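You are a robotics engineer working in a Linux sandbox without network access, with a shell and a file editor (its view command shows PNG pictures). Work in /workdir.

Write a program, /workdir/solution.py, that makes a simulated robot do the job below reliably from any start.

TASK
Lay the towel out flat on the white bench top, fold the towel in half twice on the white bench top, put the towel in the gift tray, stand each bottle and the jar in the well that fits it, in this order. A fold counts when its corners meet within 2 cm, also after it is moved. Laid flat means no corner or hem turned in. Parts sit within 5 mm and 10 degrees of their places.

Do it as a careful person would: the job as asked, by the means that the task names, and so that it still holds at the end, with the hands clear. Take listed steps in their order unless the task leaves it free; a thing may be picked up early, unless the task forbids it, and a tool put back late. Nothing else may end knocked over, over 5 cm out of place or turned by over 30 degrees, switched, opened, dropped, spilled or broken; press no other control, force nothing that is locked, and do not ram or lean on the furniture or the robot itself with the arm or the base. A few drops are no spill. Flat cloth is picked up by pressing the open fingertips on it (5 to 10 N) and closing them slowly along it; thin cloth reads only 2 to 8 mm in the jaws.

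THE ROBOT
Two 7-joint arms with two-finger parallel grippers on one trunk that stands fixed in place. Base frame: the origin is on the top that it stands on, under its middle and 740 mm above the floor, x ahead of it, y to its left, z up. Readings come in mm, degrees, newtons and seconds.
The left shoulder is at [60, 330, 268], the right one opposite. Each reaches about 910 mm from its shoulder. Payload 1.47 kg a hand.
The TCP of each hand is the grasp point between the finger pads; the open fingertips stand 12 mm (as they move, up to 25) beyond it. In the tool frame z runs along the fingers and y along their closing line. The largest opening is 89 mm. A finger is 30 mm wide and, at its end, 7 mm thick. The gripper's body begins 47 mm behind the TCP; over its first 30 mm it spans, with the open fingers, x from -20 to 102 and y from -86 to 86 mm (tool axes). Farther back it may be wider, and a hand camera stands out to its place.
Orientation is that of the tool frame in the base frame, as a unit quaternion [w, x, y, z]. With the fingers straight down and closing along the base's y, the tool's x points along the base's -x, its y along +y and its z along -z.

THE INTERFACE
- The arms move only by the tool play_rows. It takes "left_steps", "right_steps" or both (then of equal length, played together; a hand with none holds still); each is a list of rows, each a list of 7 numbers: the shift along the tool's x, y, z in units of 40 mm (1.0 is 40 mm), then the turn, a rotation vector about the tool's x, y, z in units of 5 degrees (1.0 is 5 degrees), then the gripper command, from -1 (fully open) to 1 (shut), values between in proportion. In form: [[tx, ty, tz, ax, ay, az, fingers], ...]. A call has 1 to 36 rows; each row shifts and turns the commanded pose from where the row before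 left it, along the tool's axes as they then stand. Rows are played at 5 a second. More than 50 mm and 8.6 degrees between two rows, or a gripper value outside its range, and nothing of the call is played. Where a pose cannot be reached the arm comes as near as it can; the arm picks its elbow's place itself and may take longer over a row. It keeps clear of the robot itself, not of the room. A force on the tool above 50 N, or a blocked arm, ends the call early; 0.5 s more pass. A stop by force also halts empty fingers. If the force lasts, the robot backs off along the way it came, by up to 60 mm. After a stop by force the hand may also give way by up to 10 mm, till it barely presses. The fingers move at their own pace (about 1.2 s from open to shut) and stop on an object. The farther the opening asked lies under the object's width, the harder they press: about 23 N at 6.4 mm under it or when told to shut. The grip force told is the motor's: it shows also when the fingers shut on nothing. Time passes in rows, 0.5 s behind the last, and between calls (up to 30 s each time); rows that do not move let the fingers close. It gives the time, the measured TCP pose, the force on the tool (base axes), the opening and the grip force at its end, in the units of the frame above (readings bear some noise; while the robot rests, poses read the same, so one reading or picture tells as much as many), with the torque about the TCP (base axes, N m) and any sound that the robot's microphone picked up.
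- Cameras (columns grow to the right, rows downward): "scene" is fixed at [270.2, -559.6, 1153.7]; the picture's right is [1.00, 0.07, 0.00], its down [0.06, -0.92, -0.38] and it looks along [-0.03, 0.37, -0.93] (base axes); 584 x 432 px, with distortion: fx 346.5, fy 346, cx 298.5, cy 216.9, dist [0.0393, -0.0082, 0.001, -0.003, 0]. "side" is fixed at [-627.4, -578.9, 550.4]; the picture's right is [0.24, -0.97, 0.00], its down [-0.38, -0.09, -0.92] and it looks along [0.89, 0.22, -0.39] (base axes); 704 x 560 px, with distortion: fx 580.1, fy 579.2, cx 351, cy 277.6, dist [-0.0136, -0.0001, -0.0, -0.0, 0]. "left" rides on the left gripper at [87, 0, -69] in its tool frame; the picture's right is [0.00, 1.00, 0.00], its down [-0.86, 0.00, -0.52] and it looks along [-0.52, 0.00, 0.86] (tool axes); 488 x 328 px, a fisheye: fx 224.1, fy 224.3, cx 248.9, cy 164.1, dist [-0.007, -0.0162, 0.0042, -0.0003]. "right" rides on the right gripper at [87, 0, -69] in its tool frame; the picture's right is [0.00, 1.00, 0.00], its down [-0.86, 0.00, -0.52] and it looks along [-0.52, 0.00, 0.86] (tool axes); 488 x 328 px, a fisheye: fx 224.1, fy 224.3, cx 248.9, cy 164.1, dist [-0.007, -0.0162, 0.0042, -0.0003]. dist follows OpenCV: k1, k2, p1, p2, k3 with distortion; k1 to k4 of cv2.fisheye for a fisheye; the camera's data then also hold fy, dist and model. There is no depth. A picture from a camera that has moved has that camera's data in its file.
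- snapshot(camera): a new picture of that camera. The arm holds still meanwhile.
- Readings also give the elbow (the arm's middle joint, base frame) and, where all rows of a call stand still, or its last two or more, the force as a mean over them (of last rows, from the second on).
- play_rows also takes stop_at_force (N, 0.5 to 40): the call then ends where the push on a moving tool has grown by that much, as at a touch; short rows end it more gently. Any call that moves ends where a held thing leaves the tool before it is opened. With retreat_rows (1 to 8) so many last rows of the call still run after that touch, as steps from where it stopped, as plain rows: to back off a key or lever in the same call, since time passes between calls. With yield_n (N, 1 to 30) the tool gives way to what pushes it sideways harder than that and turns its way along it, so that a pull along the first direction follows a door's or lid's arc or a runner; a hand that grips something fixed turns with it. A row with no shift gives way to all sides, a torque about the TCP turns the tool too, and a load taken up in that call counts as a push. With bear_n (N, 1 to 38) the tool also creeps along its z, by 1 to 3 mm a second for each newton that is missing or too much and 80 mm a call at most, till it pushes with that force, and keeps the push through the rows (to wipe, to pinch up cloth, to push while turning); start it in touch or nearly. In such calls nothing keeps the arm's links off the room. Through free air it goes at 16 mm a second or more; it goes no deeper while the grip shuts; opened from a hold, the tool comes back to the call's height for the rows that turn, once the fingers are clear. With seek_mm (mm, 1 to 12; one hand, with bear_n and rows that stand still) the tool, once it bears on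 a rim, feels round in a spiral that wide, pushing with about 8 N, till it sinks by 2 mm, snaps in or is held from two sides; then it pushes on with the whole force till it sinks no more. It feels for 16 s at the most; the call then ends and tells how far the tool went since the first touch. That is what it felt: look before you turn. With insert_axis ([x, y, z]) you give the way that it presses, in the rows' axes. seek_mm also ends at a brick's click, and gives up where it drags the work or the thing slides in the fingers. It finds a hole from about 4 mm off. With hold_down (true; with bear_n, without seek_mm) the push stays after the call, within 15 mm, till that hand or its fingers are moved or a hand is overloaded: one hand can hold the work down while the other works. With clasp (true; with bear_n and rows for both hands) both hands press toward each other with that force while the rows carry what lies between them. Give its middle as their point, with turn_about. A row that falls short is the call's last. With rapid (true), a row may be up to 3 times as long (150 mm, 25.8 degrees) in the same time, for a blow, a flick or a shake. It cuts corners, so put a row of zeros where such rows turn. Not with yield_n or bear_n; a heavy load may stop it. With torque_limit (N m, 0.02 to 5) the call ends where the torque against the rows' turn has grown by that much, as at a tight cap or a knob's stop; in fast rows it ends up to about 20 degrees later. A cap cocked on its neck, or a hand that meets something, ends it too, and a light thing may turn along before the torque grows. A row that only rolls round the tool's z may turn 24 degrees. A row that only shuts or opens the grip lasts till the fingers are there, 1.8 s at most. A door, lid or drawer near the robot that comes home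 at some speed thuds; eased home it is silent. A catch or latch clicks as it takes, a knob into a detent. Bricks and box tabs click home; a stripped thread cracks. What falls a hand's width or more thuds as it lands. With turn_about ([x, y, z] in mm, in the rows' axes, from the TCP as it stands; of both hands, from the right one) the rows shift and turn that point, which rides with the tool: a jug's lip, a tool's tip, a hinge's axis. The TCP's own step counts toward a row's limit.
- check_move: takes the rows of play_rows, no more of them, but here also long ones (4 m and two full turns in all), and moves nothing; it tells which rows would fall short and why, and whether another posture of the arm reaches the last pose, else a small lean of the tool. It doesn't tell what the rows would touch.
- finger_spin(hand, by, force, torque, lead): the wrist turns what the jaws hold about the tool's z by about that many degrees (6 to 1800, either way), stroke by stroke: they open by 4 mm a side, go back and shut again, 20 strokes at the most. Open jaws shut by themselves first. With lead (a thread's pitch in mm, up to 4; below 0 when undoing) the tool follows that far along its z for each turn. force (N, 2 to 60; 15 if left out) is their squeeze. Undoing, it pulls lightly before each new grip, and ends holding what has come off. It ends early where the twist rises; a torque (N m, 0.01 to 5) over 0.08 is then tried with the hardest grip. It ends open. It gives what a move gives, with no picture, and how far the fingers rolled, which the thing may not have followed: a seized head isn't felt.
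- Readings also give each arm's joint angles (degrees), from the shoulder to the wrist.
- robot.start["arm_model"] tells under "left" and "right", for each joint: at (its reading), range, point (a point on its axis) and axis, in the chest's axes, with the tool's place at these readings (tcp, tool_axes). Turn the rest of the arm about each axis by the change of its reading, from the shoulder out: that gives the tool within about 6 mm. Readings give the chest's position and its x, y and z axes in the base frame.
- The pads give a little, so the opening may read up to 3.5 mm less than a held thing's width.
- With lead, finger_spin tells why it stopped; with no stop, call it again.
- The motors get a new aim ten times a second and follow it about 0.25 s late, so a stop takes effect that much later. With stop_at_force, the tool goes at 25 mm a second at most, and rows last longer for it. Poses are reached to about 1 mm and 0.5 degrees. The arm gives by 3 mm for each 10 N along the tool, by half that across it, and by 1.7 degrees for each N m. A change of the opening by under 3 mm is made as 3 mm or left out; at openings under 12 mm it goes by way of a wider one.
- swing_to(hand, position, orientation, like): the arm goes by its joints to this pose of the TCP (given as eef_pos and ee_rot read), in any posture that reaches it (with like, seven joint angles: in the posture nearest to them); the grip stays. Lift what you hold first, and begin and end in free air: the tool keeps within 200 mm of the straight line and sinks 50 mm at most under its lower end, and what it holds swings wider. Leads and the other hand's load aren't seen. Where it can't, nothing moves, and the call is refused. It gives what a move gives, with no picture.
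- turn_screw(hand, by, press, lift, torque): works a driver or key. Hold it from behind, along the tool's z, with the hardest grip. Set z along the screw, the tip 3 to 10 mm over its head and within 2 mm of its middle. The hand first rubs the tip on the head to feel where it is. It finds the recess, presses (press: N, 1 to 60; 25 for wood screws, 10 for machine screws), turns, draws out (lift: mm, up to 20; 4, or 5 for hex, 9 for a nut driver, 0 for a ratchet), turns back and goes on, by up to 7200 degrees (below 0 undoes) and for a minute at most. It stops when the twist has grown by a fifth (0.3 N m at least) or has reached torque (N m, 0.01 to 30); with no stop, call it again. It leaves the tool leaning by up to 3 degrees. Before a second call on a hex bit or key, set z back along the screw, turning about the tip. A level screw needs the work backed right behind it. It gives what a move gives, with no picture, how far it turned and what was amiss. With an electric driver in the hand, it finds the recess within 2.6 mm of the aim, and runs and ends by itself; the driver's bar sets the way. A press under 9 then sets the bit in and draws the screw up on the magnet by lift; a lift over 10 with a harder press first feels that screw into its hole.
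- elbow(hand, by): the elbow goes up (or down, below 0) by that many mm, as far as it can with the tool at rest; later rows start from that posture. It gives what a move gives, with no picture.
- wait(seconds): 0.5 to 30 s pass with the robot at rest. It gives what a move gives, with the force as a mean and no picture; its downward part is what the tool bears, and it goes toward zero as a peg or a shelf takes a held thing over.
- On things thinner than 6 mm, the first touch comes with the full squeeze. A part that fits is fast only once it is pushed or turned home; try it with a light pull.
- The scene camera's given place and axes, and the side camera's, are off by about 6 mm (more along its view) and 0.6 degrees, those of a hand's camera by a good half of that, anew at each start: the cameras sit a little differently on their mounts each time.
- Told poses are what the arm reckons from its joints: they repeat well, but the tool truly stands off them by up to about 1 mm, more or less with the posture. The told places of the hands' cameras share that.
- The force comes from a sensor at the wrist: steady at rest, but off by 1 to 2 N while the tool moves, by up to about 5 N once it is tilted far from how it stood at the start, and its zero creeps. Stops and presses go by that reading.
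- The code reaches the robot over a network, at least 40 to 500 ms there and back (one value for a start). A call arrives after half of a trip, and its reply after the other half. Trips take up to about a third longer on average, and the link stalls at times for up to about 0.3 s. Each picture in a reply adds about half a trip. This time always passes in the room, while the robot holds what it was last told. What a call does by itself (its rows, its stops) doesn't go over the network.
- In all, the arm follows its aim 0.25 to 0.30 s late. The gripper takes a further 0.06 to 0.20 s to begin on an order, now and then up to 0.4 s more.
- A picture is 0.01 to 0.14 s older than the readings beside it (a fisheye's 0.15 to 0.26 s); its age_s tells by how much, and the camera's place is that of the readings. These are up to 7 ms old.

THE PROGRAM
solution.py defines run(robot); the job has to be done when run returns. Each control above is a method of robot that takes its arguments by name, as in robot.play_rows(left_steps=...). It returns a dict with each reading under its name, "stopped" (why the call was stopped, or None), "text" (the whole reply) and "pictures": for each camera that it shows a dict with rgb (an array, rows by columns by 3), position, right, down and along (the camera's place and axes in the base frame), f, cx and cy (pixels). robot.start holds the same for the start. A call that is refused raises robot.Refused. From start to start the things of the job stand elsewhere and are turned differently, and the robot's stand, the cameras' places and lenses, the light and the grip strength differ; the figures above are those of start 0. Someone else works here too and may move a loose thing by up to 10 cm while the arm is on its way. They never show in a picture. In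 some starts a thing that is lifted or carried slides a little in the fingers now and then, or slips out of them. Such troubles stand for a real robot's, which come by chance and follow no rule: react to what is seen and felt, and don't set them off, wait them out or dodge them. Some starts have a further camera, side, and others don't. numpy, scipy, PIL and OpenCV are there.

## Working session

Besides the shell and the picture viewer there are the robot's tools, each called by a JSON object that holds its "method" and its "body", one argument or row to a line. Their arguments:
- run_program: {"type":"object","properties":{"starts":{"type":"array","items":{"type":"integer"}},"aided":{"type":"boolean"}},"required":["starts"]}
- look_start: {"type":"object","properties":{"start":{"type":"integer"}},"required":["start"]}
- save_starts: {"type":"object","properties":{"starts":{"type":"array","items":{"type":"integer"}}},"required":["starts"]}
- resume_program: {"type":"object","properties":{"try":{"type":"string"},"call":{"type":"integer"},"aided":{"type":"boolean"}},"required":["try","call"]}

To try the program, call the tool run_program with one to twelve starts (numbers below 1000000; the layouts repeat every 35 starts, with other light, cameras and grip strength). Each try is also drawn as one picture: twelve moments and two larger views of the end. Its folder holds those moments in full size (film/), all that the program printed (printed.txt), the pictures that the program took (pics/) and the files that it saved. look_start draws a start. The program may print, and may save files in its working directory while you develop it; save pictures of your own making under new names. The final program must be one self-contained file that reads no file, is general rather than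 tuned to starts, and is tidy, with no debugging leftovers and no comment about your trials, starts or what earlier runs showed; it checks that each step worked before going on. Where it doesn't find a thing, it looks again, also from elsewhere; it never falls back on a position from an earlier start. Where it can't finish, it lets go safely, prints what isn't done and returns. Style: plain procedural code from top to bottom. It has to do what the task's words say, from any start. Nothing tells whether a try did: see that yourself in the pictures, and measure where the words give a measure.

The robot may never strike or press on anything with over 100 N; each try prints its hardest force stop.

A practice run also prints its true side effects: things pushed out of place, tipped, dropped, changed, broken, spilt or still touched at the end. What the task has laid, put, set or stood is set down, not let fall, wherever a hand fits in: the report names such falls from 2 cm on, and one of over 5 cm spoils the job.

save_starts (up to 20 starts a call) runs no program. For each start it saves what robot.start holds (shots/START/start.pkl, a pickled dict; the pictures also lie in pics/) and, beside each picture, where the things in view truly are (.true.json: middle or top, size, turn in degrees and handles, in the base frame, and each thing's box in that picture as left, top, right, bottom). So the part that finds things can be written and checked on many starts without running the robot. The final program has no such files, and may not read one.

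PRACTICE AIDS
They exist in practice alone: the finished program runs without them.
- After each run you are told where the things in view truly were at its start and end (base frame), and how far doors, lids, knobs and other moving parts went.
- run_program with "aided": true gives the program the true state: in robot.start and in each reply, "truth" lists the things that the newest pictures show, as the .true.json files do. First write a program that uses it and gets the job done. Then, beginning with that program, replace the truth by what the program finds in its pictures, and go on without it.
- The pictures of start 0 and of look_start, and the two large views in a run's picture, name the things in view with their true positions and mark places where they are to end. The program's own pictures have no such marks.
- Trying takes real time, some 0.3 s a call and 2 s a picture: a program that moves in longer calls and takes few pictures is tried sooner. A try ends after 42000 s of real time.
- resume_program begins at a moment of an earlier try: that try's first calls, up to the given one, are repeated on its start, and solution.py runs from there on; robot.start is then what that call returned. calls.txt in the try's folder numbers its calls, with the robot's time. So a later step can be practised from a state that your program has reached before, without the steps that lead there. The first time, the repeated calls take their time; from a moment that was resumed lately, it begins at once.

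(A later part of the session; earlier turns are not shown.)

```bash
cd /workdir && ls src dev tools && wc -l src/*.py solution.py && cat dev/mk.sh
```

```text
dev:
conly.py
drop.py
e1.py
e10.py
e11.py
e12.py
e13.py
e14.py
e15.py
e16.py
e17.py
e18.py
e19.py
e2.py
e20.py
e21.py
e22.py
e23.py
e24.py
e25.py
e26.py
e27.py
e28.py
e29.py
e3.py
e30.py
e31.py
e32.py
e33.py
e34.py
e35.py
e36.py
e37.py
e38.py
e39.py
e4.py
e40.py
e41.py
e42.py
e5.py
e6.py
e7.py
e8.py
e9.py
f0.py
h0.py
hooks.py
lean.py
lib0.py
mk.sh
ontowel.py
p6_twohand.py
p7_old.py
res.sh
solution_110.py
src_077
src_102
src_106
var.sh
vis0.py

src:
p0_head.py
p1_motion.py
p2_vision.py
p3_towel_vision.py
p4_things.py
p5_flatten.py
p6_fold.py
p7_packet.py
p8_containers.py
p9_run.py

tools:
batch.sh
brief.sh
calls.py
centre.py
centre2.py
clog.sh
common.py
crop1.py
crops.py
cv.py
elb.py
endview.py
flatc.py
flatc2.py
fuzz.py
held.py
last.sh
leanview.py
mont.py
obsview.py
off.py
pics.py
pinchv.py
plans.py
stag.py
stag2.py
sub.py
summ.py
summ2.py
sweep.py
sweep1.py
vplane.py
    81 src/p0_head.py
   320 src/p1_motion.py
    91 src/p2_vision.py
   132 src/p3_towel_vision.py
   205 src/p4_things.py
   351 src/p5_flatten.py
   124 src/p6_fold.py
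   222 src/p7_packet.py
   419 src/p8_containers.py
    45 src/p9_run.py
  1970 solution.py
  3960 total
#!/bin/bash
cd /workdir; python3 - "$@" <<'P'
import sys,ast
s='\n\n\n'.join(open(f).read().strip('\n') for f in sys.argv[1:])+'\n'
ast.parse(s); open('solution.py','w').write(s)
P
```

```bash
cd /workdir && cat src/p0_head.py src/p1_motion.py
```

```text
"""Lay a towel out flat, fold it twice, put it in the gift tray and stand two bottles and a jar in their wells.

Lengths are in mm and angles in degrees, in the base frame. A hand's pose is (x, y, z, yaw, pitch, roll): with pitch and
roll at zero the fingers point down and the tool's x, the side of its camera, points along yaw.
"""
import itertools

import cv2
import numpy as np
from scipy.ndimage import gaussian_filter1d, maximum_filter1d, median_filter
from scipy.optimize import least_squares
from scipy.spatial.distance import pdist
from scipy.spatial.transform import Rotation

HANDS = ("left", "right")
SIDE = {"left": 1, "right": -1}
SHOULDER = {"left": np.array([60.0, 330.0, 268.0]), "right": np.array([60.0, -330.0, 268.0])}
CAMERA_ON_TOOL = np.array([87.0, 0.0, -69.0])
WIDEST = 88.8
SAFE_Z = 170.0      # height of the TCP at which the fingers pass over everything on the bench
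# Balls (x, y, z, radius in the tool frame) that enclose the fingers, the body, the wrist and the camera.
HAND_BALLS = np.array([[0, 22, 0, 24], [0, -22, 0, 24], [0, 42, -60, 40], [0, -42, -60, 40], [0, 0, -115, 56],
                       [0, 0, -175, 52], [0, 0, -245, 62], [87, 0, -69, 33], [62, 0, -112, 25]], float)

BENCH_SIZE = (800.0, 1280.0)
BENCH_FROM_TRAY = (-40.0, 350.0)
BACK_WALL, END_WALL = 420.0, -790.0     # from the bench's middle to the walls behind it and at its right end
TRAY_SHAPE = (350.0, 205.0, 1.0)
TRAY_HEIGHT, TRAY_FLOOR = 26.0, 5.0
TRAY_SIDE, RIM_INSIDE = 102.5, 96.5     # across the tray, from its middle to its rim's outer and inner faces
BAY_ALONG, BAY_END = -32.0, 105.0       # along the tray, from its middle to the towel bay's middle and far end
WELLS_ALONG, WELL_PLAY = 140.0, 2.0
# Shapes are (length, width, corner radius). The skirt is the cap's height and colour its colour; shade weighs red,
# green and blue so that the body stands out; grip is the height at which the TCP takes the container.
CONTAINERS = {
    "conditioner bottle": {"body": (32, 32, 16), "cap": (24, 24, 12), "height": 88, "skirt": 16, "grip": 56,
                           "colour": "teal", "shade": (0.4, 0, -1.4)},
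    "jar": {"body": (46, 46, 23), "cap": (46, 46, 23), "height": 46, "skirt": 12, "grip": 49,
            "colour": "teal", "shade": (0, 1, 0)},
    "shampoo bottle": {"body": (38, 26, 3), "cap": (36, 24, 9), "height": 102, "skirt": 18, "grip": 74,
                       "colour": "purple", "shade": (-1, 0, 0)}}
TOWEL_LONG, TOWEL_SHORT = 440.0, 272.0
TOWEL_DIAGONAL = float(np.hypot(TOWEL_LONG, TOWEL_SHORT))

# What the program knows so far: the robot, its newest readings, the openings asked for and the places found.
known = {}


class Trouble(Exception):
    """A step that cannot be done."""


# ---------------------------------------------------------------- plane geometry

def wrap(angle):
    return (angle + 180) % 360 - 180


def unit(v):
    return v / (np.linalg.norm(v) + 1e-9)


def heading(v):
    return float(np.degrees(np.arctan2(v[1], v[0])))


def direction(angle):
    return np.array([np.cos(np.radians(angle)), np.sin(np.radians(angle))])


def to_base(frame, along, across):
    """A point given in a frame (x, y, angle), in the base frame."""
    return np.asarray(frame[:2]) + np.multiply.outer(along, direction(frame[2])) \
        + np.multiply.outer(across, direction(frame[2] + 90))


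def to_frame(frame, points):
    d = np.asarray(points)[..., :2] - frame[:2]
    return d @ direction(frame[2]), d @ direction(frame[2] + 90)


# ---------------------------------------------------------------- moving the arms

def tool_axes(angles):
    yaw, pitch, roll = np.moveaxis(np.asarray(angles, float), -1, 0)
    return Rotation.from_euler("ZYX", np.stack([yaw, -pitch, roll + 180], -1), degrees=True).as_matrix()


def bearing(hand, point):
    return heading(np.asarray(point[:2]) - SHOULDER[hand][:2])


def unwound(hand, point, yaw):
    """The value of this yaw that the wrist reaches without passing its end stop."""
    return bearing(hand, point) + wrap(yaw - bearing(hand, point))


def pose_of(hand):
    reading = known["reading"]
    w, x, y, z = reading[hand + "_ee_rot"]
    yaw, pitch, roll = Rotation.from_quat([x, y, z, w]).as_euler("ZYX", degrees=True)
    point = reading[hand + "_eef_pos"]
    by_joints = bearing(hand, point) + SIDE[hand] * reading[hand + "_joint angles"][6]
    return np.array([*point, by_joints + wrap(yaw - by_joints), -pitch, wrap(roll - 180)])


def gap_of(hand):
    return known["reading"][hand + "_finger_gap"]


def force_on(hand):
    reading = known["reading"]
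    return np.array(reading.get(hand + "_mean force", reading[hand + "_contact_force"]))


def pose(point, z, yaw, pitch=0.0, roll=0.0):
    return np.array([point[0], point[1], z, yaw, pitch, roll], float)


def at_height(p, z):
    return np.array([p[0], p[1], z, *p[3:]])


def raised(hand, p, z):
    """A pose raised to at least this height. An arm that is almost stretched is drawn in as it rises."""
    out, rise = p[:2] - SHOULDER[hand][:2], max(z - p[2], 0)
    return pose(p[:2] - np.clip(np.linalg.norm(out) - 680, 0, rise / 3) * unit(out), p[2] + rise, *p[3:])


def balls_at(poses):
    poses = np.atleast_2d(poses)
    return poses[:, None, :3] + np.einsum("nij,bj->nbi", tool_axes(poses[:, 3:]), HAND_BALLS[:, :3])


def arm_balls(hand, poses):
    """The centres of the hand's balls, followed by four along the forearm with the elbow up."""
    balls = balls_at(poses)
    wrist = balls[:, 6] - SHOULDER[hand]
    outward = wrist * [1, 1, 0] / np.linalg.norm(wrist[:, :2], axis=1, keepdims=True)
    wrist = wrist - 76 * outward
    length = np.linalg.norm(wrist, axis=1, keepdims=True)
    rise = np.arcsin(wrist[:, 2:] / length) + np.arccos(np.clip((length - 34670 / length) / 595, -1, 1))
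    elbow = 298 * (np.cos(rise) * outward + np.sin(rise) * [0, 0, 1])
    forearm = SHOULDER[hand] + elbow[:, None] + np.linspace(0, 1, 4)[:, None] * (wrist - elbow)[:, None]
    return np.concatenate([balls, forearm], axis=1)


def hand_clearance(left_poses, right_poses):
    radii = np.concatenate([HAND_BALLS[:, 3], np.full(4, 62.0)])
    between = arm_balls("left", left_poses)[:, :, None] - arm_balls("right", right_poses)[:, None]
    return (np.linalg.norm(between, axis=-1) - radii[:, None] - radii).min()


def reach_margin(hand, poses):
    """How far these poses are inside the arm's reach and the wrist's range.

    Fingers that point away from the shoulder swing the elbow aside, and there is less room for that toward the mast.
    """
    poses = np.atleast_2d(poses)
    fingers = tool_axes(poses[:, 3:])[:, :, 2]
    flange = poses[:, :3] - 246.6 * fingers - SHOULDER[hand]
    along = (flange * fingers).sum(1)
    wrist = np.hypot(along, np.linalg.norm(flange - along[:, None] * fingers, axis=1) - 76)
    outward = np.degrees(np.arctan2(flange[:, 1], flange[:, 0]))
    away, aside = ((fingers[:, :2] * direction(outward + turn).T).sum(1) for turn in (0, -90 * SIDE[hand]))
    return min((645 - wrist).min(), 3 * (wrist - 134).min(), (np.hypot(flange[:, 0], flange[:, 1]) - 140).min(),
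               3 * (168 - abs(poses[:, 3] - outward)).min(), 300 * (0.35 + np.clip(aside, 0, 0.3) - away).min())


def wall_distance(points):
    """How far points are from the nearer of the walls behind the bench and at its right end, once these are known."""
    if "bench" not in known:
        return np.full(np.shape(points)[:-1], np.inf)
    along, across = to_frame(known["bench"], points)
    return np.minimum(BACK_WALL - along, across - END_WALL)


def room_margin(hand, poses):
    """How far the hand stays from the mast, the two arms' columns and the walls, and the elbow from the walls."""
    arm, radii = arm_balls(hand, poses), HAND_BALLS[:, 3]
    balls, elbow = arm[:, :len(radii)], arm[:, len(radii)]
    margins = [np.hypot(balls[..., 0], balls[..., 1]) - 70 - radii, wall_distance(balls) - radii,
               wall_distance(elbow) - 90]
    for column in HANDS:
        thickness = np.where(balls[..., 2] < 130, 65, 75 if column == hand else 115)
        margins.append(np.linalg.norm(balls[..., :2] - SHOULDER[column][:2], axis=-1) - thickness - radii)
    return min(margin.min() for margin in margins)


def in_rows(ways, step=45.0, turn=8.0):
    """Cut each hand's list of poses into rows of limited length; the hands pass their poses together."""
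    count = max(len(way) for way in ways.values())
    ways = {hand: list(way) + [way[-1]] * (count - len(way)) for hand, way in ways.items()}
    rows = {hand: [] for hand in ways}
    for k in range(1, count):
        legs = {hand: way[k] - way[k - 1] for hand, way in ways.items()}
        n = max(int(np.ceil(max(np.linalg.norm(leg[:3]) / step, np.linalg.norm(leg[3:]) / turn, 1)))
                for leg in legs.values())
        for hand, leg in legs.items():
            rows[hand] += [ways[hand][k - 1] + leg * (i + 1) / n for i in range(n)]
    return {hand: np.array(r) for hand, r in rows.items()}


def with_start(start, ways):
    return {hand: [start[hand], *way] for hand, way in ways.items()}


def way_margin(ways):
    """The least margin along planned ways: to the limits of reach, to the room and to the other hand, parked or not.

    The hands are taken to come down to the ways' first poses and to rise from their last.
    """
    rows = in_rows({hand: [raised(hand, way[0], SAFE_Z)] * 2 + [*way, raised(hand, way[-1], SAFE_Z)]
                    for hand, way in ways.items()}, 60, 15)
    margin = min(min(reach_margin(hand, r), room_margin(hand, r)) for hand, r in rows.items())
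    return min(margin, hand_clearance(*(rows[hand] if hand in rows else parked(hand) for hand in HANDS)) - 15)


def as_steps(hand, poses, gaps):
    poses = np.vstack([pose_of(hand), poses])
    axes = tool_axes(poses[:, 3:])
    shifts = np.einsum("nji,nj->ni", axes[:-1], np.diff(poses[:, :3], axis=0)) / 40
    turns = Rotation.from_matrix(axes[:-1].transpose(0, 2, 1) @ axes[1:]).as_rotvec(degrees=True) / 5
    return np.column_stack([shifts, turns, np.clip(1 - 2 * np.asarray(gaps) / WIDEST, -1, 1)]).tolist()


def reachable(hand, poses):
    """Whether the robot itself finds that the hand can go through these poses from where it is."""
    rows = in_rows({hand: [pose_of(hand), *poses]}, 200, 40)[hand]
    steps = as_steps(hand, rows, np.full(len(rows), known["gap"][hand]))
    return "every row is in reach" in known["robot"].check_move(**{hand + "_steps": steps})["text"]


def play(rows, gaps=None, **options):
    """Play up to 36 poses for each hand, with an opening for each. Returns why it stopped early, or None."""
    count = len(next(iter(rows.values())))
    left, right = (rows.get(hand, pose_of(hand)) for hand in HANDS)
    if hand_clearance(left, right) < min(5, hand_clearance(pose_of("left"), pose_of("right")) - 2):
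        raise Trouble("the hands would meet")
    gaps = {hand: np.broadcast_to((gaps or {}).get(hand, known["gap"][hand]), count) for hand in rows}
    steps = {hand + "_steps": as_steps(hand, rows[hand], gaps[hand]) for hand in rows}
    known["reading"] = known["robot"].play_rows(**steps, **options)
    known["gap"].update({hand: g[-1] for hand, g in gaps.items()})
    fell_short = "out of reach" in known["reading"]["text"]
    return known["reading"]["stopped"] or ("a pose was out of reach" if fell_short else None)


def let_slip(stopped):
    return stopped is not None and "left the tool" in stopped


def elbow_swing(hand, rows):
    """For an arm that stands by a wall or ends near its column, how much turning has moved its elbow by each row."""
    poses = np.vstack([pose_of(hand), rows])
    turning = abs(np.diff(poses[:, 3])) + abs(np.diff([bearing(hand, p) for p in poses]))
    cramped = wall_distance(SHOULDER[hand]) < 380 or np.linalg.norm(rows[-1, :2] - SHOULDER[hand][:2]) < 270
    return np.cumsum(turning) * cramped


def keep_elbow_in(hand):
    """Raise an elbow that has swung far aside or toward a wall."""
    reading, plain = known["reading"], arm_balls(hand, pose_of(hand))[0, len(HAND_BALLS)]
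    near_wall = wall_distance(reading[hand + "_elbow"]) < min(150, wall_distance(plain) - 20)
    if near_wall or abs(reading[hand + "_joint angles"][2]) > 28 and pose_of(hand)[2] > 120:
        known["reading"] = known["robot"].elbow(hand=hand, by=200)


def move(ways, gaps=None, step=45.0, **options):
    """Move each hand in straight lines through its list of poses. Returns why it stopped early, or None."""
    rows = in_rows({hand: [pose_of(hand), *way] for hand, way in ways.items()}, step)
    while len(next(iter(rows.values()))):
        swings = {hand: elbow_swing(hand, r)[:36] for hand, r in rows.items()}
        count = max(1, min((swing < 60).sum() for swing in swings.values()))
        stopped = play({hand: r[:count] for hand, r in rows.items()}, gaps, **options)
        if stopped:
            return stopped
        for hand in rows:
            if swings[hand][count - 1] > 15:
                keep_elbow_in(hand)
        rows = {hand: r[count:] for hand, r in rows.items()}
    return None


def go(ways, gaps=None, step=45.0):
    """Move through free air to the end, even if the fingers feel something leave them."""
    stopped = move(ways, gaps, step)
    for _ in range(3):
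        if let_slip(stopped):
            stopped = move({hand: rest_of(way, pose_of(hand)) for hand, way in ways.items()}, gaps, step)
    if stopped:
        raise Trouble("an arm was stopped: " + stopped)


def rest_of(way, now):
    """The poses of a way that still lie ahead."""
    for k in range(1, len(way)):
        a, b = way[k - 1][:3], way[k][:3]
        if np.linalg.norm(now[:3] - a) + np.linalg.norm(b - now[:3]) < np.linalg.norm(b - a) + 3:
            return way[k:]
    return way


def set_fingers(gaps, rows=3):
    play({hand: np.tile(pose_of(hand), (rows, 1)) for hand in gaps},
         {hand: np.linspace(known["gap"][hand], gap, rows + 1)[1:] for hand, gap in gaps.items()})


def kept_clear(hand, p):
    """A pose, moved away from the arm's own column and from the wall behind the bench if it is too near to them."""
    from_column = np.linalg.norm(balls_at(p)[0, :, :2] - SHOULDER[hand][:2], axis=1) - HAND_BALLS[:, 3]
    p = pose(p[:2] + max(85 - from_column.min(), 0) * direction(bearing(hand, p)), *p[2:])
    if "bench" not in known:
        return p
    excess = (to_frame(known["bench"], balls_at(p))[0] + HAND_BALLS[:, 3]).max() - BACK_WALL + 10
    return pose(p[:2] - max(excess, 0) * direction(known["bench"][2]), *p[2:])


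def way_between(hand, start, goal, height):
    """Up to a safe height, across, clear of the arm's own column and of the wall, and down to the goal."""
    if np.allclose(start, goal, atol=3):
        return [goal]
    column = SHOULDER[hand][:2]
    first, last = raised(hand, start, height), raised(hand, goal, height)
    middle = (first + last) / 2
    least = min(300, (np.linalg.norm(first[:2] - column) + np.linalg.norm(last[:2] - column)) / 2 + 40)
    if np.linalg.norm(middle[:2] - column) < least - 45:
        middle[:2] = column + least * direction((bearing(hand, first) + bearing(hand, last)) / 2)
    straight = [*np.linspace(first, middle, 5)[1:], *np.linspace(middle, last, 5)[1:-1]]
    bent = [kept_clear(hand, p) for p in straight]
    return [first, *([middle] if np.allclose(straight, bent) else bent), last, goal]


def parked(hand):
    """A pose as far out to the hand's own side as the walls allow, or close in and high while these are not known."""
    if hand not in known["places"]:
        spots = (45, 290, 380, 0), (20, 260, 380, -20), (0, 215, 510, -75), (-25, 230, 510, -75)
        poses = [pose(SHOULDER[hand][:2] + radius * direction(turn * SIDE[hand]), z, yaw * SIDE[hand])
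                 for turn, radius, z, yaw in spots]
        if "bench" not in known:
            return poses[-1]
        known["places"][hand] = max(poses, key=lambda p: min(room_margin(hand, p), 15))
    return known["places"][hand]


def unwind(hand):
    """Bring an empty arm whose first and third joints have wound up against each other back to its plain posture."""
    if abs(known["reading"][hand + "_joint angles"][2]) < 30:
        return
    if pose_of(hand)[2] < 220:
        go({hand: [at_height(pose_of(hand), 230)]})
    reading, here = known["reading"], pose_of(hand)
    joints, outward = reading[hand + "_joint angles"], bearing(hand, here)
    plain = [-SIDE[hand] * outward, joints[1] * np.cos(np.radians(joints[2])), 0, joints[3], 0, joints[5],
             SIDE[hand] * (here[3] - outward)]
    try:
        known["reading"] = known["robot"].swing_to(
            hand=hand, position=list(reading[hand + "_eef_pos"]), orientation=list(reading[hand + "_ee_rot"]),
            like=list(map(float, plain)))
    except known["robot"].Refused:
        pass


def make_room(wanted):
    """Part the hands, step by step, until both can rise and keep this clearance. A low hand is the last to give way."""
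    def room(poses):
        return hand_clearance(*(np.linspace(poses[hand], raised(hand, poses[hand], SAFE_Z), 4) for hand in HANDS))

    def gain(hand, p):
        astray = min(reach_margin(hand, p), room_margin(hand, p), 0)
        return (room({**now, hand: p}) - room(now)) * (1 if p[2] > 100 else 0.2) + astray

    for _ in range(8):
        now = {hand: pose_of(hand) for hand in HANDS}
        if room(now) < wanted:
            shifts = itertools.product((-30, 0, 30), (-30, 0, 30), (0, 30))
            steps = [(hand, now[hand] + [*shift, 0, 0, 0]) for shift in shifts for hand in HANDS]
            hand, p = max(steps, key=lambda step: gain(*step))
            go({hand: [p]})


def best_route(goals, height):
    """The hands' clearance and the legs of a route to their goals, or else aside, on which they keep apart."""
    start = {hand: pose_of(hand) for hand in HANDS}
    end = {hand: goals.get(hand, parked(hand)) for hand in HANDS}
    stops = [dict(zip(HANDS, pair)) for pair in itertools.product(*((end[h], parked(h), start[h]) for h in HANDS))]
    needed = min(15, *(hand_clearance(stop["left"], stop["right"]) - 1 for stop in (start, end)))
    best = (-np.inf, None)
    for between in itertools.chain(*(itertools.permutations(stops[1:-1], n) for n in range(3))):
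        route = [start, *between, end]
        legs = [{hand: way_between(hand, a[hand], b[hand], height) for hand in HANDS} for a, b in zip(route, route[1:])]
        clearance = min(hand_clearance(*in_rows(with_start(a, leg)).values()) for a, leg in zip(route, legs))
        best = max(best, (clearance, legs), key=lambda entry: entry[0])
        if best[0] >= needed:
            break
    return best


def travel(goals, gaps=None, height=SAFE_Z):
    """Bring the hands to their goals, or else aside, over everything on the bench and clear of each other."""
    for leg in best_route(goals, height)[1]:
        go(leg, gaps)
```

```bash
cd /workdir && cat src/p2_vision.py src/p3_towel_vision.py src/p4_things.py
```

```text
# ---------------------------------------------------------------- pictures

def camera_axes(pic):
    return np.column_stack([pic["right"], pic["down"], pic["along"]])


def remounted(pic, offset):
    """A picture whose camera is shifted and turned by an offset, given along and about its own axes."""
    axes = camera_axes(pic)
    right, down, along = (axes @ Rotation.from_rotvec(offset[3:], degrees=True).as_matrix()).T
    return {**pic, "position": pic["position"] + axes @ offset[:3], "right": right, "down": down, "along": along}


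def picture(camera):
    pic = known["robot"].snapshot(camera=camera)["pictures"][camera]
    return remounted(pic, known["mount"].get(camera, np.zeros(6)))


def project(pic, points):
    d = np.asarray(points, float) - pic["position"]
    x, y, z, k = d @ pic["right"], d @ pic["down"], d @ pic["along"], pic["dist"]
    if pic["model"] == "fisheye":
        r = np.hypot(x, y) + 1e-9
        theta = np.arctan2(r, z)
        t2 = np.minimum(theta, 1.5) ** 2
        scale = theta * (1 + t2 * (k[0] + t2 * (k[1] + t2 * (k[2] + t2 * k[3])))) / r
        u, v = x * scale, y * scale
    else:
        x, y = (np.clip(c / np.maximum(z, 1e-3), -1.4, 1.4) for c in (x, y))
        r2 = x * x + y * y
        scale = 1 + r2 * (k[0] + r2 * (k[1] + r2 * k[4]))
        u = x * scale + 2 * k[2] * x * y + k[3] * (r2 + 2 * x * x)
        v = y * scale + k[2] * (r2 + 2 * y * y) + 2 * k[3] * x * y
    return np.stack([u * pic["f"] + pic["cx"], v * pic["fy"] + pic["cy"]], -1)


def sample(pic, image, points, z):
    """The values that an image of this camera shows at points (rows by columns by 2) of a level plane."""
    uv = project(pic, np.concatenate([points, np.full(points.shape[:-1] + (1,), z)], -1)).astype(np.float32)
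    return cv2.remap(image, uv[..., 0], uv[..., 1], cv2.INTER_LINEAR)


def grid(centre, half, mm):
    ticks = np.arange(-half, half + mm / 2, mm)
    return np.stack(np.meshgrid(centre[0] + ticks, centre[1] + ticks), -1)


def unhidden(pic):
    """1 where a picture shows the room, 0 on a fisheye's dark rim and on the hand's own open fingers."""
    v, u = np.indices(pic["rgb"].shape[:2])
    seen = (u > 1) & (v > 1) & (u < u.max() - 1) & (v < v.max() - 1)
    if pic["model"] == "fisheye":
        x, y = (u - pic["cx"]) / pic["f"], (v - pic["cy"]) / pic["f"]
        seen &= (np.hypot(x, y) < 1.0) & ((y < 0.09) | ((abs(x) < 0.25) & (y < 0.48)))
    return seen.astype(np.float32)


def balanced(pic):
    """The picture's colours, scaled so that the white bench reads 1."""
    rgb = pic["rgb"].astype(np.float32)
    pixels = rgb[unhidden(pic) > 0][::5]
    pale = pixels[np.ptp(pixels, axis=1) < 0.25 * pixels.max(1)]
    light = pale.sum(1)
    return rgb / np.median(pale[light >= np.percentile(light, 50)], axis=0)


def view_pose(hand, point, height, yaw):
    """The pose that holds the camera over a point, with that point in the middle of the picture's free part."""
    p = pose(point, height, unwound(hand, point, yaw), 15)
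    p[:3] -= tool_axes(p[3:]) @ CAMERA_ON_TOOL
    return p


def look_down(point, height, yaws, hands=HANDS):
    """Take a picture from above a point, with the hand and the yaw that get there best. Returns hand and picture."""
    options = []
    for hand, yaw, back in itertools.product(hands, yaws, (0, 50, 100, 150)):
        over = point + back * unit(np.array([380.0, 0.0]) - point)
        goal = view_pose(hand, over, height, yaw)
        margin = way_margin({hand: [goal]})
        now = pose_of(hand)
        effort = np.linalg.norm(goal[:2] - now[:2]) / 5 + abs(goal[3] - now[3])
        options.append((20 * min(margin, 10) - 4 * back - effort, hand, goal))
    _, hand, goal = max(options, key=lambda option: option[0])
    travel({hand: goal}, {hand: WIDEST})
    pic = picture(hand)
    for arm in HANDS:
        unwind(arm)
    return hand, pic


# ---------------------------------------------------------------- seeing the towel

def resampled(contour):
    """A closed contour with one point a millimetre, running counter-clockwise."""
    if cv2.contourArea(contour.astype(np.float32), True) < 0:
        contour = contour[::-1]
    closed = np.vstack([contour, contour[:1]])
    run = np.concatenate([[0], np.cumsum(np.linalg.norm(np.diff(closed, axis=0), axis=1))])
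    at = np.arange(0, run[-1], 1.0)
    return np.column_stack([np.interp(at, run, closed[:, 0]), np.interp(at, run, closed[:, 1])])


def towel_in(pic, centre, half=380, z=3.0, mm=1.0):
    """The towel's outline on a level plane, or None where the picture does not show it."""
    points = grid(centre, half, mm)
    top = sample(pic, balanced(pic), points, z)
    seen = sample(pic, unhidden(pic), points, z) > 0.99
    red, green, blue = np.moveaxis(cv2.GaussianBlur(top, (0, 0), 1.0), -1, 0)
    pink = (red + blue) / 2 - green
    sure = (pink > 0.2 * (red + green + blue + 0.2) / 3) & (red > blue) & (blue > 0.9 * green) & seen
    count, labels, stats, _ = cv2.connectedComponentsWithStats(sure.astype(np.uint8))
    if count < 2 or stats[1:, cv2.CC_STAT_AREA].max() * mm * mm < 3000:
        return None
    sure = (labels == 1 + stats[1:, cv2.CC_STAT_AREA].argmax()).astype(np.uint8)
    inner = cv2.erode(sure, np.ones((7, 7), np.uint8)).astype(np.float32)
    weight = cv2.GaussianBlur(inner, (0, 0), 6)
    level = cv2.GaussianBlur(pink * inner, (0, 0), 6) / np.maximum(weight, 1e-4)
    mask = ((pink > level / 2) & (weight > 0.003) & seen | (inner > 0)).astype(np.uint8)
    contour = max(cv2.findContours(mask, cv2.RETR_EXTERNAL, cv2.CHAIN_APPROX_NONE)[0], key=cv2.contourArea)[:, 0]
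    open_view = cv2.erode(seen.astype(np.uint8), np.ones((7, 7), np.uint8), borderValue=0)
    outline = resampled(points[0, 0] + mm * contour.astype(float))
    return {"outline": outline, "area": cv2.contourArea(outline.astype(np.float32)), "picture": pic,
            "centre": points[mask > 0].mean(0), "whole": open_view[contour[:, 1], contour[:, 0]].all()}


def fitted_line(points):
    middle = points.mean(0)
    way = np.linalg.svd(points - middle, full_matrices=False)[2][0]
    return middle, way * np.sign(way @ (points[-1] - points[0]))


def crossing(line_a, line_b):
    (p, u), (q, v) = line_a, line_b
    return p + u * np.linalg.lstsq(np.column_stack([u, -v]), q - p, rcond=None)[0][0]


def straight_run(outline, start, sense):
    """How far the outline runs straight on from a corner, and its direction there."""
    length = 20
    for longer in range(30, min(len(outline) // 2, 520), 10):
        points = outline[(start + sense * np.arange(5, longer)) % len(outline)]
        middle, way = fitted_line(points)
        if abs((points - middle) @ [-way[1], way[0]]).max() > 1.5 + 0.015 * longer:
            break
        length = longer
    return length, fitted_line(outline[(start + sense * np.arange(5, min(length, 50))) % len(outline)]), \
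        outline[(start + sense * length) % len(outline)]


def shadow_beside(pic, grey, tip, way, outward, length):
    """How much darker the bench is just outside an edge than farther off: a crease throws a shadow, a hem hardly."""
    along = tip + np.arange(8, min(length, 50), 3)[:, None] * way
    profile = np.median(sample(pic, grey, along[:, None] + np.arange(5, 24, 2)[:, None] * outward, 0.0), axis=0)
    return max(0.0, 1 - profile[:2].mean() / max(profile[3:].max(), 1e-3))


def corners_of(towel):
    """The outline's pointed places, each with how much it looks like one of the towel's own corners (0 to 1)."""
    outline, pic = towel["outline"], towel["picture"]
    grey = balanced(pic)[..., 1].copy()
    ahead, behind = np.roll(outline, -16, 0) - outline, outline - np.roll(outline, 16, 0)
    bend = wrap(np.degrees(np.arctan2(ahead[:, 1], ahead[:, 0]) - np.arctan2(behind[:, 1], behind[:, 0])))
    peaks = (bend > 35) & (bend >= np.max([np.roll(bend, k) for k in range(-14, 15)], axis=0))
    corners = []
    for i in np.nonzero(peaks)[0]:
        runs = [straight_run(outline, i, sense) for sense in (1, -1)]
        ways = [line[1] for _, line, _ in runs]
        angle = wrap(heading(ways[1]) - heading(ways[0]))
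        if not 0 < angle < 150:
            continue
        tip = crossing(runs[0][1], runs[1][1])
        blunt = np.linalg.norm(outline - tip, axis=1).min()
        if blunt > 7:
            tip = outline[i]
        shadow = max(shadow_beside(pic, grey, tip, way, direction(heading(way) - 90 * sense), run[0])
                     for way, run, sense in zip(ways, runs, (1, -1)))
        shortest = min(run[0] for run in runs)
        flaws = np.array([(angle - 90) / 22, max(shadow - 0.1, 0) / 0.08, max(blunt - 3, 0) / 4])
        likeness = np.exp(-flaws @ flaws) * min(1.0, 0.4 + shortest / 80)
        corners.append({"tip": tip, "inward": heading(ways[0] + ways[1]), "angle": angle, "shadow": shadow,
                        "likeness": likeness, "edges": [(run[0], unit(run[2] - tip)) for run in runs]})
    return corners


def long_axis(outline):
    (_, _), (width, height), angle = cv2.minAreaRect(outline.astype(np.float32))
    return angle if width > height else angle + 90


def search_towel():
    """A rough outline of the towel, from the fixed camera or else from the hands'."""
    middle = known["bench"][:2]
    towel = towel_in(picture("scene"), middle, 760, mm=2.0)
    if towel is None:
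        travel({})
        towel = towel_in(picture("scene"), middle, 760, mm=2.0)
    for y in (0, 300, -300):
        if towel is None:
            towel = towel_in(look_down(np.array([350.0, y]), 520, (0,))[1], middle, 760, mm=2.0)
    if towel is None:
        raise Trouble("the towel is not to be seen")
    return towel


def look_at_towel(centre=None, axis=90.0, height=490):
    """The towel's whole outline, seen from right above it."""
    towel = None
    for _ in range(4):
        if centre is None:
            rough = search_towel()
            centre, axis = rough["centre"], long_axis(rough["outline"])
        hand, pic = look_down(centre, height, (axis + 90, axis - 90))
        towel = towel_in(pic, centre)
        if towel is not None and towel["whole"]:
            break
        centre, axis = (None, axis) if towel is None else (towel["centre"], long_axis(towel["outline"]))
        height += 25
    if towel is None:
        raise Trouble("the towel is not to be seen")
    return {**towel, "hand": hand}


# ---------------------------------------------------------------- seeing the tray and the containers

def tint(pic, colour):
    """For each pixel, how much it has of a colour: 0 for none, about 1 for the full colour."""
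    red, green, blue = np.moveaxis(balanced(pic), -1, 0)
    amount = {"wood": 6 * np.minimum(red - green, green - blue), "teal": 4.5 * (np.minimum(green, blue) - red),
              "purple": 6 * np.minimum(blue - red, 3 * (red - green))}[colour]
    return np.maximum(amount, 0) * unhidden(pic)


def contrast(plane, mm, shape, frame, band):
    """For each point of a plane, how much higher the values are just inside a shape round it than just outside."""
    offsets = grid([0, 0], mm * np.ceil((np.hypot(*shape[:2]) / 2 + np.hypot(*frame[:2]) + band) / mm), mm)
    beyond = [abs(c) - side / 2 + shape[2] for c, side in zip(to_frame(frame, offsets), shape)]
    distance = np.hypot(*np.maximum(beyond, 0)) + np.minimum(np.maximum(*beyond), 0) - shape[2]
    inside, outside = (abs(distance - sense * band / 2) < band / 2 for sense in (-1, 1))
    return cv2.filter2D(plane, -1, inside / inside.sum() - outside / outside.sum())


def spot(plane, points, shape, angles, band):
    """Where a shape stands out most among the values at a grid of points: its contrast and its frame."""
    mm = points[0, 1, 0] - points[0, 0, 0]
    responses = np.array([contrast(plane, mm, shape, [0, 0, angle], band) for angle in angles])
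    turn, *peak = np.unravel_index(responses.argmax(), responses.shape)
    return responses.max(), np.array([*points[tuple(peak)], angles[turn]])


def fit_rim(pic, image, shape, frame, top, foot, reaches):
    """Fit a shape to the rim where an image falls off outward. Returns its frame, the share that fits and its growth.

    The rim is seen at the height top, except where the shape's side faces the camera: there it is seen at foot.
    """
    ways = direction(np.arange(2.5, 360, 5)).T
    rim = resampled(np.sign(ways) * (np.array(shape[:2]) / 2 - shape[2]) + shape[2] * ways)
    slope = np.roll(rim, -1, 0) - np.roll(rim, 1, 0)
    outward = np.degrees(np.arctan2(-slope[:, 0], slope[:, 1]))
    frame, growth = np.array(frame, float), 0.0
    for reach in reaches:
        normals, spokes = direction(outward + frame[2]).T, to_base([0, 0, frame[2]], *rim.T)
        points = frame[:2] + spokes + growth * normals
        z = np.where(((pic["position"][:2] - points) * normals).sum(1) > 0, foot, top)[:, None, None]
        ticks = np.arange(-reach - 2, reach + 2.1, 0.25)
        lines = points[:, None] + ticks[:, None] * normals[:, None]
        fall = -np.gradient(cv2.GaussianBlur(sample(pic, image, lines, z), (0, 0), 3, sigmaY=1), axis=1)[:, 8:-8]
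        offsets = ticks[8:-8][fall.argmax(1)]
        usable = (fall.max(1) > 0.006) & (sample(pic, unhidden(pic), lines, z).min(1) > 0.99)
        lever = np.radians(spokes[:, 0] * normals[:, 1] - spokes[:, 1] * normals[:, 0])
        effect = np.column_stack([normals, lever, np.ones(len(rim))])
        weights = usable * 1.0
        for width in (4, 2, 1, 0.7, 0.7):
            change = np.linalg.solve((effect.T * weights) @ effect + 0.02 * np.eye(4), (effect.T * weights) @ offsets)
            weights = usable / (1 + ((offsets - effect @ change) / width) ** 2) ** 2
        frame, growth = frame + change[:3], growth + change[3]
    return frame, (weights > 0.1).mean(), growth


def tray_in(pic, near, half):
    """The tray's frame, pointing away from the robot, as a picture shows it, or None."""
    wood, points = tint(pic, "wood"), grid(near, half, 5)
    plane = sample(pic, np.minimum(2 * wood, 1), points, TRAY_HEIGHT)
    clarity, frame = spot(plane, points, TRAY_SHAPE, range(-90, 90, 3), 20)
    if clarity < 0.4:
        return None
    if pic["model"] != "fisheye":
        return frame
    frame, share, growth = fit_rim(pic, wood, TRAY_SHAPE, frame, TRAY_HEIGHT, 0, (10, 3))
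    return frame if share > 0.4 and abs(growth) < 6 else None


def follow_tray(pic):
    """Note a small shift of the tray that a picture shows; after a greater one, measure the tray anew."""
    frame, share, _ = fit_rim(pic, tint(pic, "wood"), TRAY_SHAPE, known["tray"], TRAY_HEIGHT, 0, (10, 3))
    if share > 0.3 and (abs(frame - known["tray"]) < [5, 5, 1.5]).all():
        known["tray"] = frame
    else:
        look_at_tray()


def well_in(pic, name):
    """The frame of the well that fits a container, as a picture shows it, or None."""
    dark = -2 * balanced(pic)[..., 0]
    points = grid(to_base(known["tray"], WELLS_ALONG, 0), 105, 0.75)
    shape = np.add(CONTAINERS[name]["body"], [WELL_PLAY, WELL_PLAY, WELL_PLAY / 2])
    frame = spot(sample(pic, dark, points, TRAY_HEIGHT), points, shape, [known["tray"][2] + 90], 2.0)[1]
    frame, share, growth = fit_rim(pic, dark, shape, frame, TRAY_HEIGHT, TRAY_HEIGHT, (2.5, 1.5))
    return np.array([*frame[:2], known["tray"][2] + 90]) if share > 0.7 and abs(growth) < 1.8 else None


def cap_colour(pic, name, points, z):
    """How much a picture has of a container's cap's colour at points of a level plane over the bench (0 to 1)."""
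    along, across = to_frame(known["bench"], points)
    over_bench = (abs(along) < BENCH_SIZE[0] / 2 + 30) & (abs(across) < BENCH_SIZE[1] / 2 + 30)
    return sample(pic, np.minimum(2 * tint(pic, CONTAINERS[name]["colour"]), 1), points, z) * over_bench


def cap_in(pic, name, near, half, floor=0.0, rough=False):
    """The frame of a container that stands at the height floor, as a picture shows its cap, or None."""
    kind, points = CONTAINERS[name], grid(near, half, 2)
    top, foot = floor + kind["height"], floor + kind["height"] - kind["skirt"]
    angles = [0] if is_round(name) else range(0, 180, 15)
    clarity, frame = spot(cap_colour(pic, name, points, (top + foot) / 2), points, kind["cap"], angles, 10)
    if clarity < 0.4 or rough:
        return frame if clarity >= 0.4 else None
    frame, share, growth = fit_rim(pic, tint(pic, kind["colour"]), kind["cap"], frame, top, foot, (6, 3, 2))
    _, green, blue = sample(pic, balanced(pic), grid(frame, 7, 1), top).mean((0, 1))
    pale_label = kind["colour"] == "purple" and green > 0.7 * blue
    return frame if share > 0.6 and abs(growth) < 2.5 and not pale_label else None


def lying_in(pic, name, near, half, floor=0.0):
    """The frame, pointing to the cap, and the width of a container that a picture shows on its side, or (None, 0)."""
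    kind, mm = CONTAINERS[name], 2.0 if half < 250 else 4.0
    points, z = grid(near, half, mm), floor + kind["body"][1] / 2
    caps, bodies = cap_colour(pic, name, points, z), sample(pic, balanced(pic) @ np.float32(kind["shade"]), points, z)
    length, best = kind["height"] - kind["skirt"], (0.28, None, 0)
    for side, angle in itertools.product((0,) if is_round(name) else (0, 1), range(0, 360, 10)):
        cap = contrast(caps, mm, (kind["skirt"], kind["cap"][side], 1), [*length / 2 * direction(angle), angle], 6)
        body = contrast(bodies, mm, (length, kind["body"][side], 1), [*-kind["skirt"] / 2 * direction(angle), angle], 6)
        response = np.sqrt(np.maximum(cap, 0) * np.maximum(body, 0))
        if response.max() > best[0]:
            best = response.max(), np.array([*points.reshape(-1, 2)[response.argmax()], angle]), kind["body"][side]
    return best[1:]


def is_round(name):
    return CONTAINERS[name]["body"][0] == CONTAINERS[name]["body"][1]


def look_at_tray():
    """Measure the tray from above, after finding it again if it is not where it was."""
    for _ in range(4):
        pic = look_down(to_base(known["tray"], 20, 0), 340, known["tray"][2] + np.array([90, -90]), ["right"])[1]
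        frame = tray_in(pic, known["tray"][:2], 330)
        if frame is not None:
            known["tray"] = frame
            return pic
        travel({})
        known["tray"] = search_tray()
    raise Trouble("the tray is not to be seen")


def search_tray():
    """The tray's rough frame, from the fixed camera or else from the right hand's."""
    frame = tray_in(picture("scene"), (400, -300), 700)
    for turn in (0, 40, -40):
        if frame is None:
            point = SHOULDER["right"][:2] + 300 * direction(turn)
            travel({"right": view_pose("right", point, 480, turn)}, height=300)
            frame = tray_in(picture("right"), point, 500)
        if frame is None:
            frame = tray_in(picture("scene"), (400, -300), 700)
    if frame is None:
        raise Trouble("the tray is not to be seen")
    return frame


def calibrate_right_camera():
    """Find how the right camera sits on its mount: the offset with which all views put the wells at the same places.

    Returns these places.
    """
    def places(offset):
        found = []
        for pic, wells in views:
            true = remounted(pic, offset)
            rays = (wells - pic["position"]) @ camera_axes(pic) @ camera_axes(true).T
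            found.append(true["position"] + rays * (TRAY_HEIGHT - true["position"][2]) / rays[:, 2:])
        return np.array(found)

    def disagreement(offset):
        spread = places(offset) - places(offset).mean(0)
        return np.concatenate([spread.ravel() / 0.3, offset / ([3.5] * 3 + [0.4] * 3)])

    for _ in range(3):
        views = []
        for along, height, turn in ((0, 380, 90), (-140, 235, 90), (0, 235, 90),
                                    (0, 235, 0), (0, 235, -90), (-140, 235, -90)):
            point = to_base(known["tray"], WELLS_ALONG + along, 0)
            pic = look_down(point, height, [known["tray"][2] + turn], ["right"])[1]
            wells = [well_in(pic, name) for name in CONTAINERS]
            if all(well is not None for well in wells):
                views.append((pic, np.array([[*well[:2], TRAY_HEIGHT] for well in wells])))
        fit = least_squares(disagreement, np.zeros(6)) if len(views) > 3 else None
        if fit and abs(fit.fun).max() < 6:
            known["mount"]["right"] = fit.x
            return places(fit.x).mean(0)
        look_at_tray()
    raise Trouble("the wells are not to be seen")


def note_bench():
    known["bench"] = np.array([*to_base(known["tray"], *BENCH_FROM_TRAY), known["tray"][2]])
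    known["places"].clear()


def survey():
    """Find the tray, its wells and the bench on which it stands square."""
    known["tray"] = search_tray()
    note_bench()
    look_at_tray()
    wells = calibrate_right_camera()
    look_at_tray()
    note_bench()
    known["wells"] = {name: to_frame(known["tray"], well) for name, well in zip(CONTAINERS, wells)}
    return True
```

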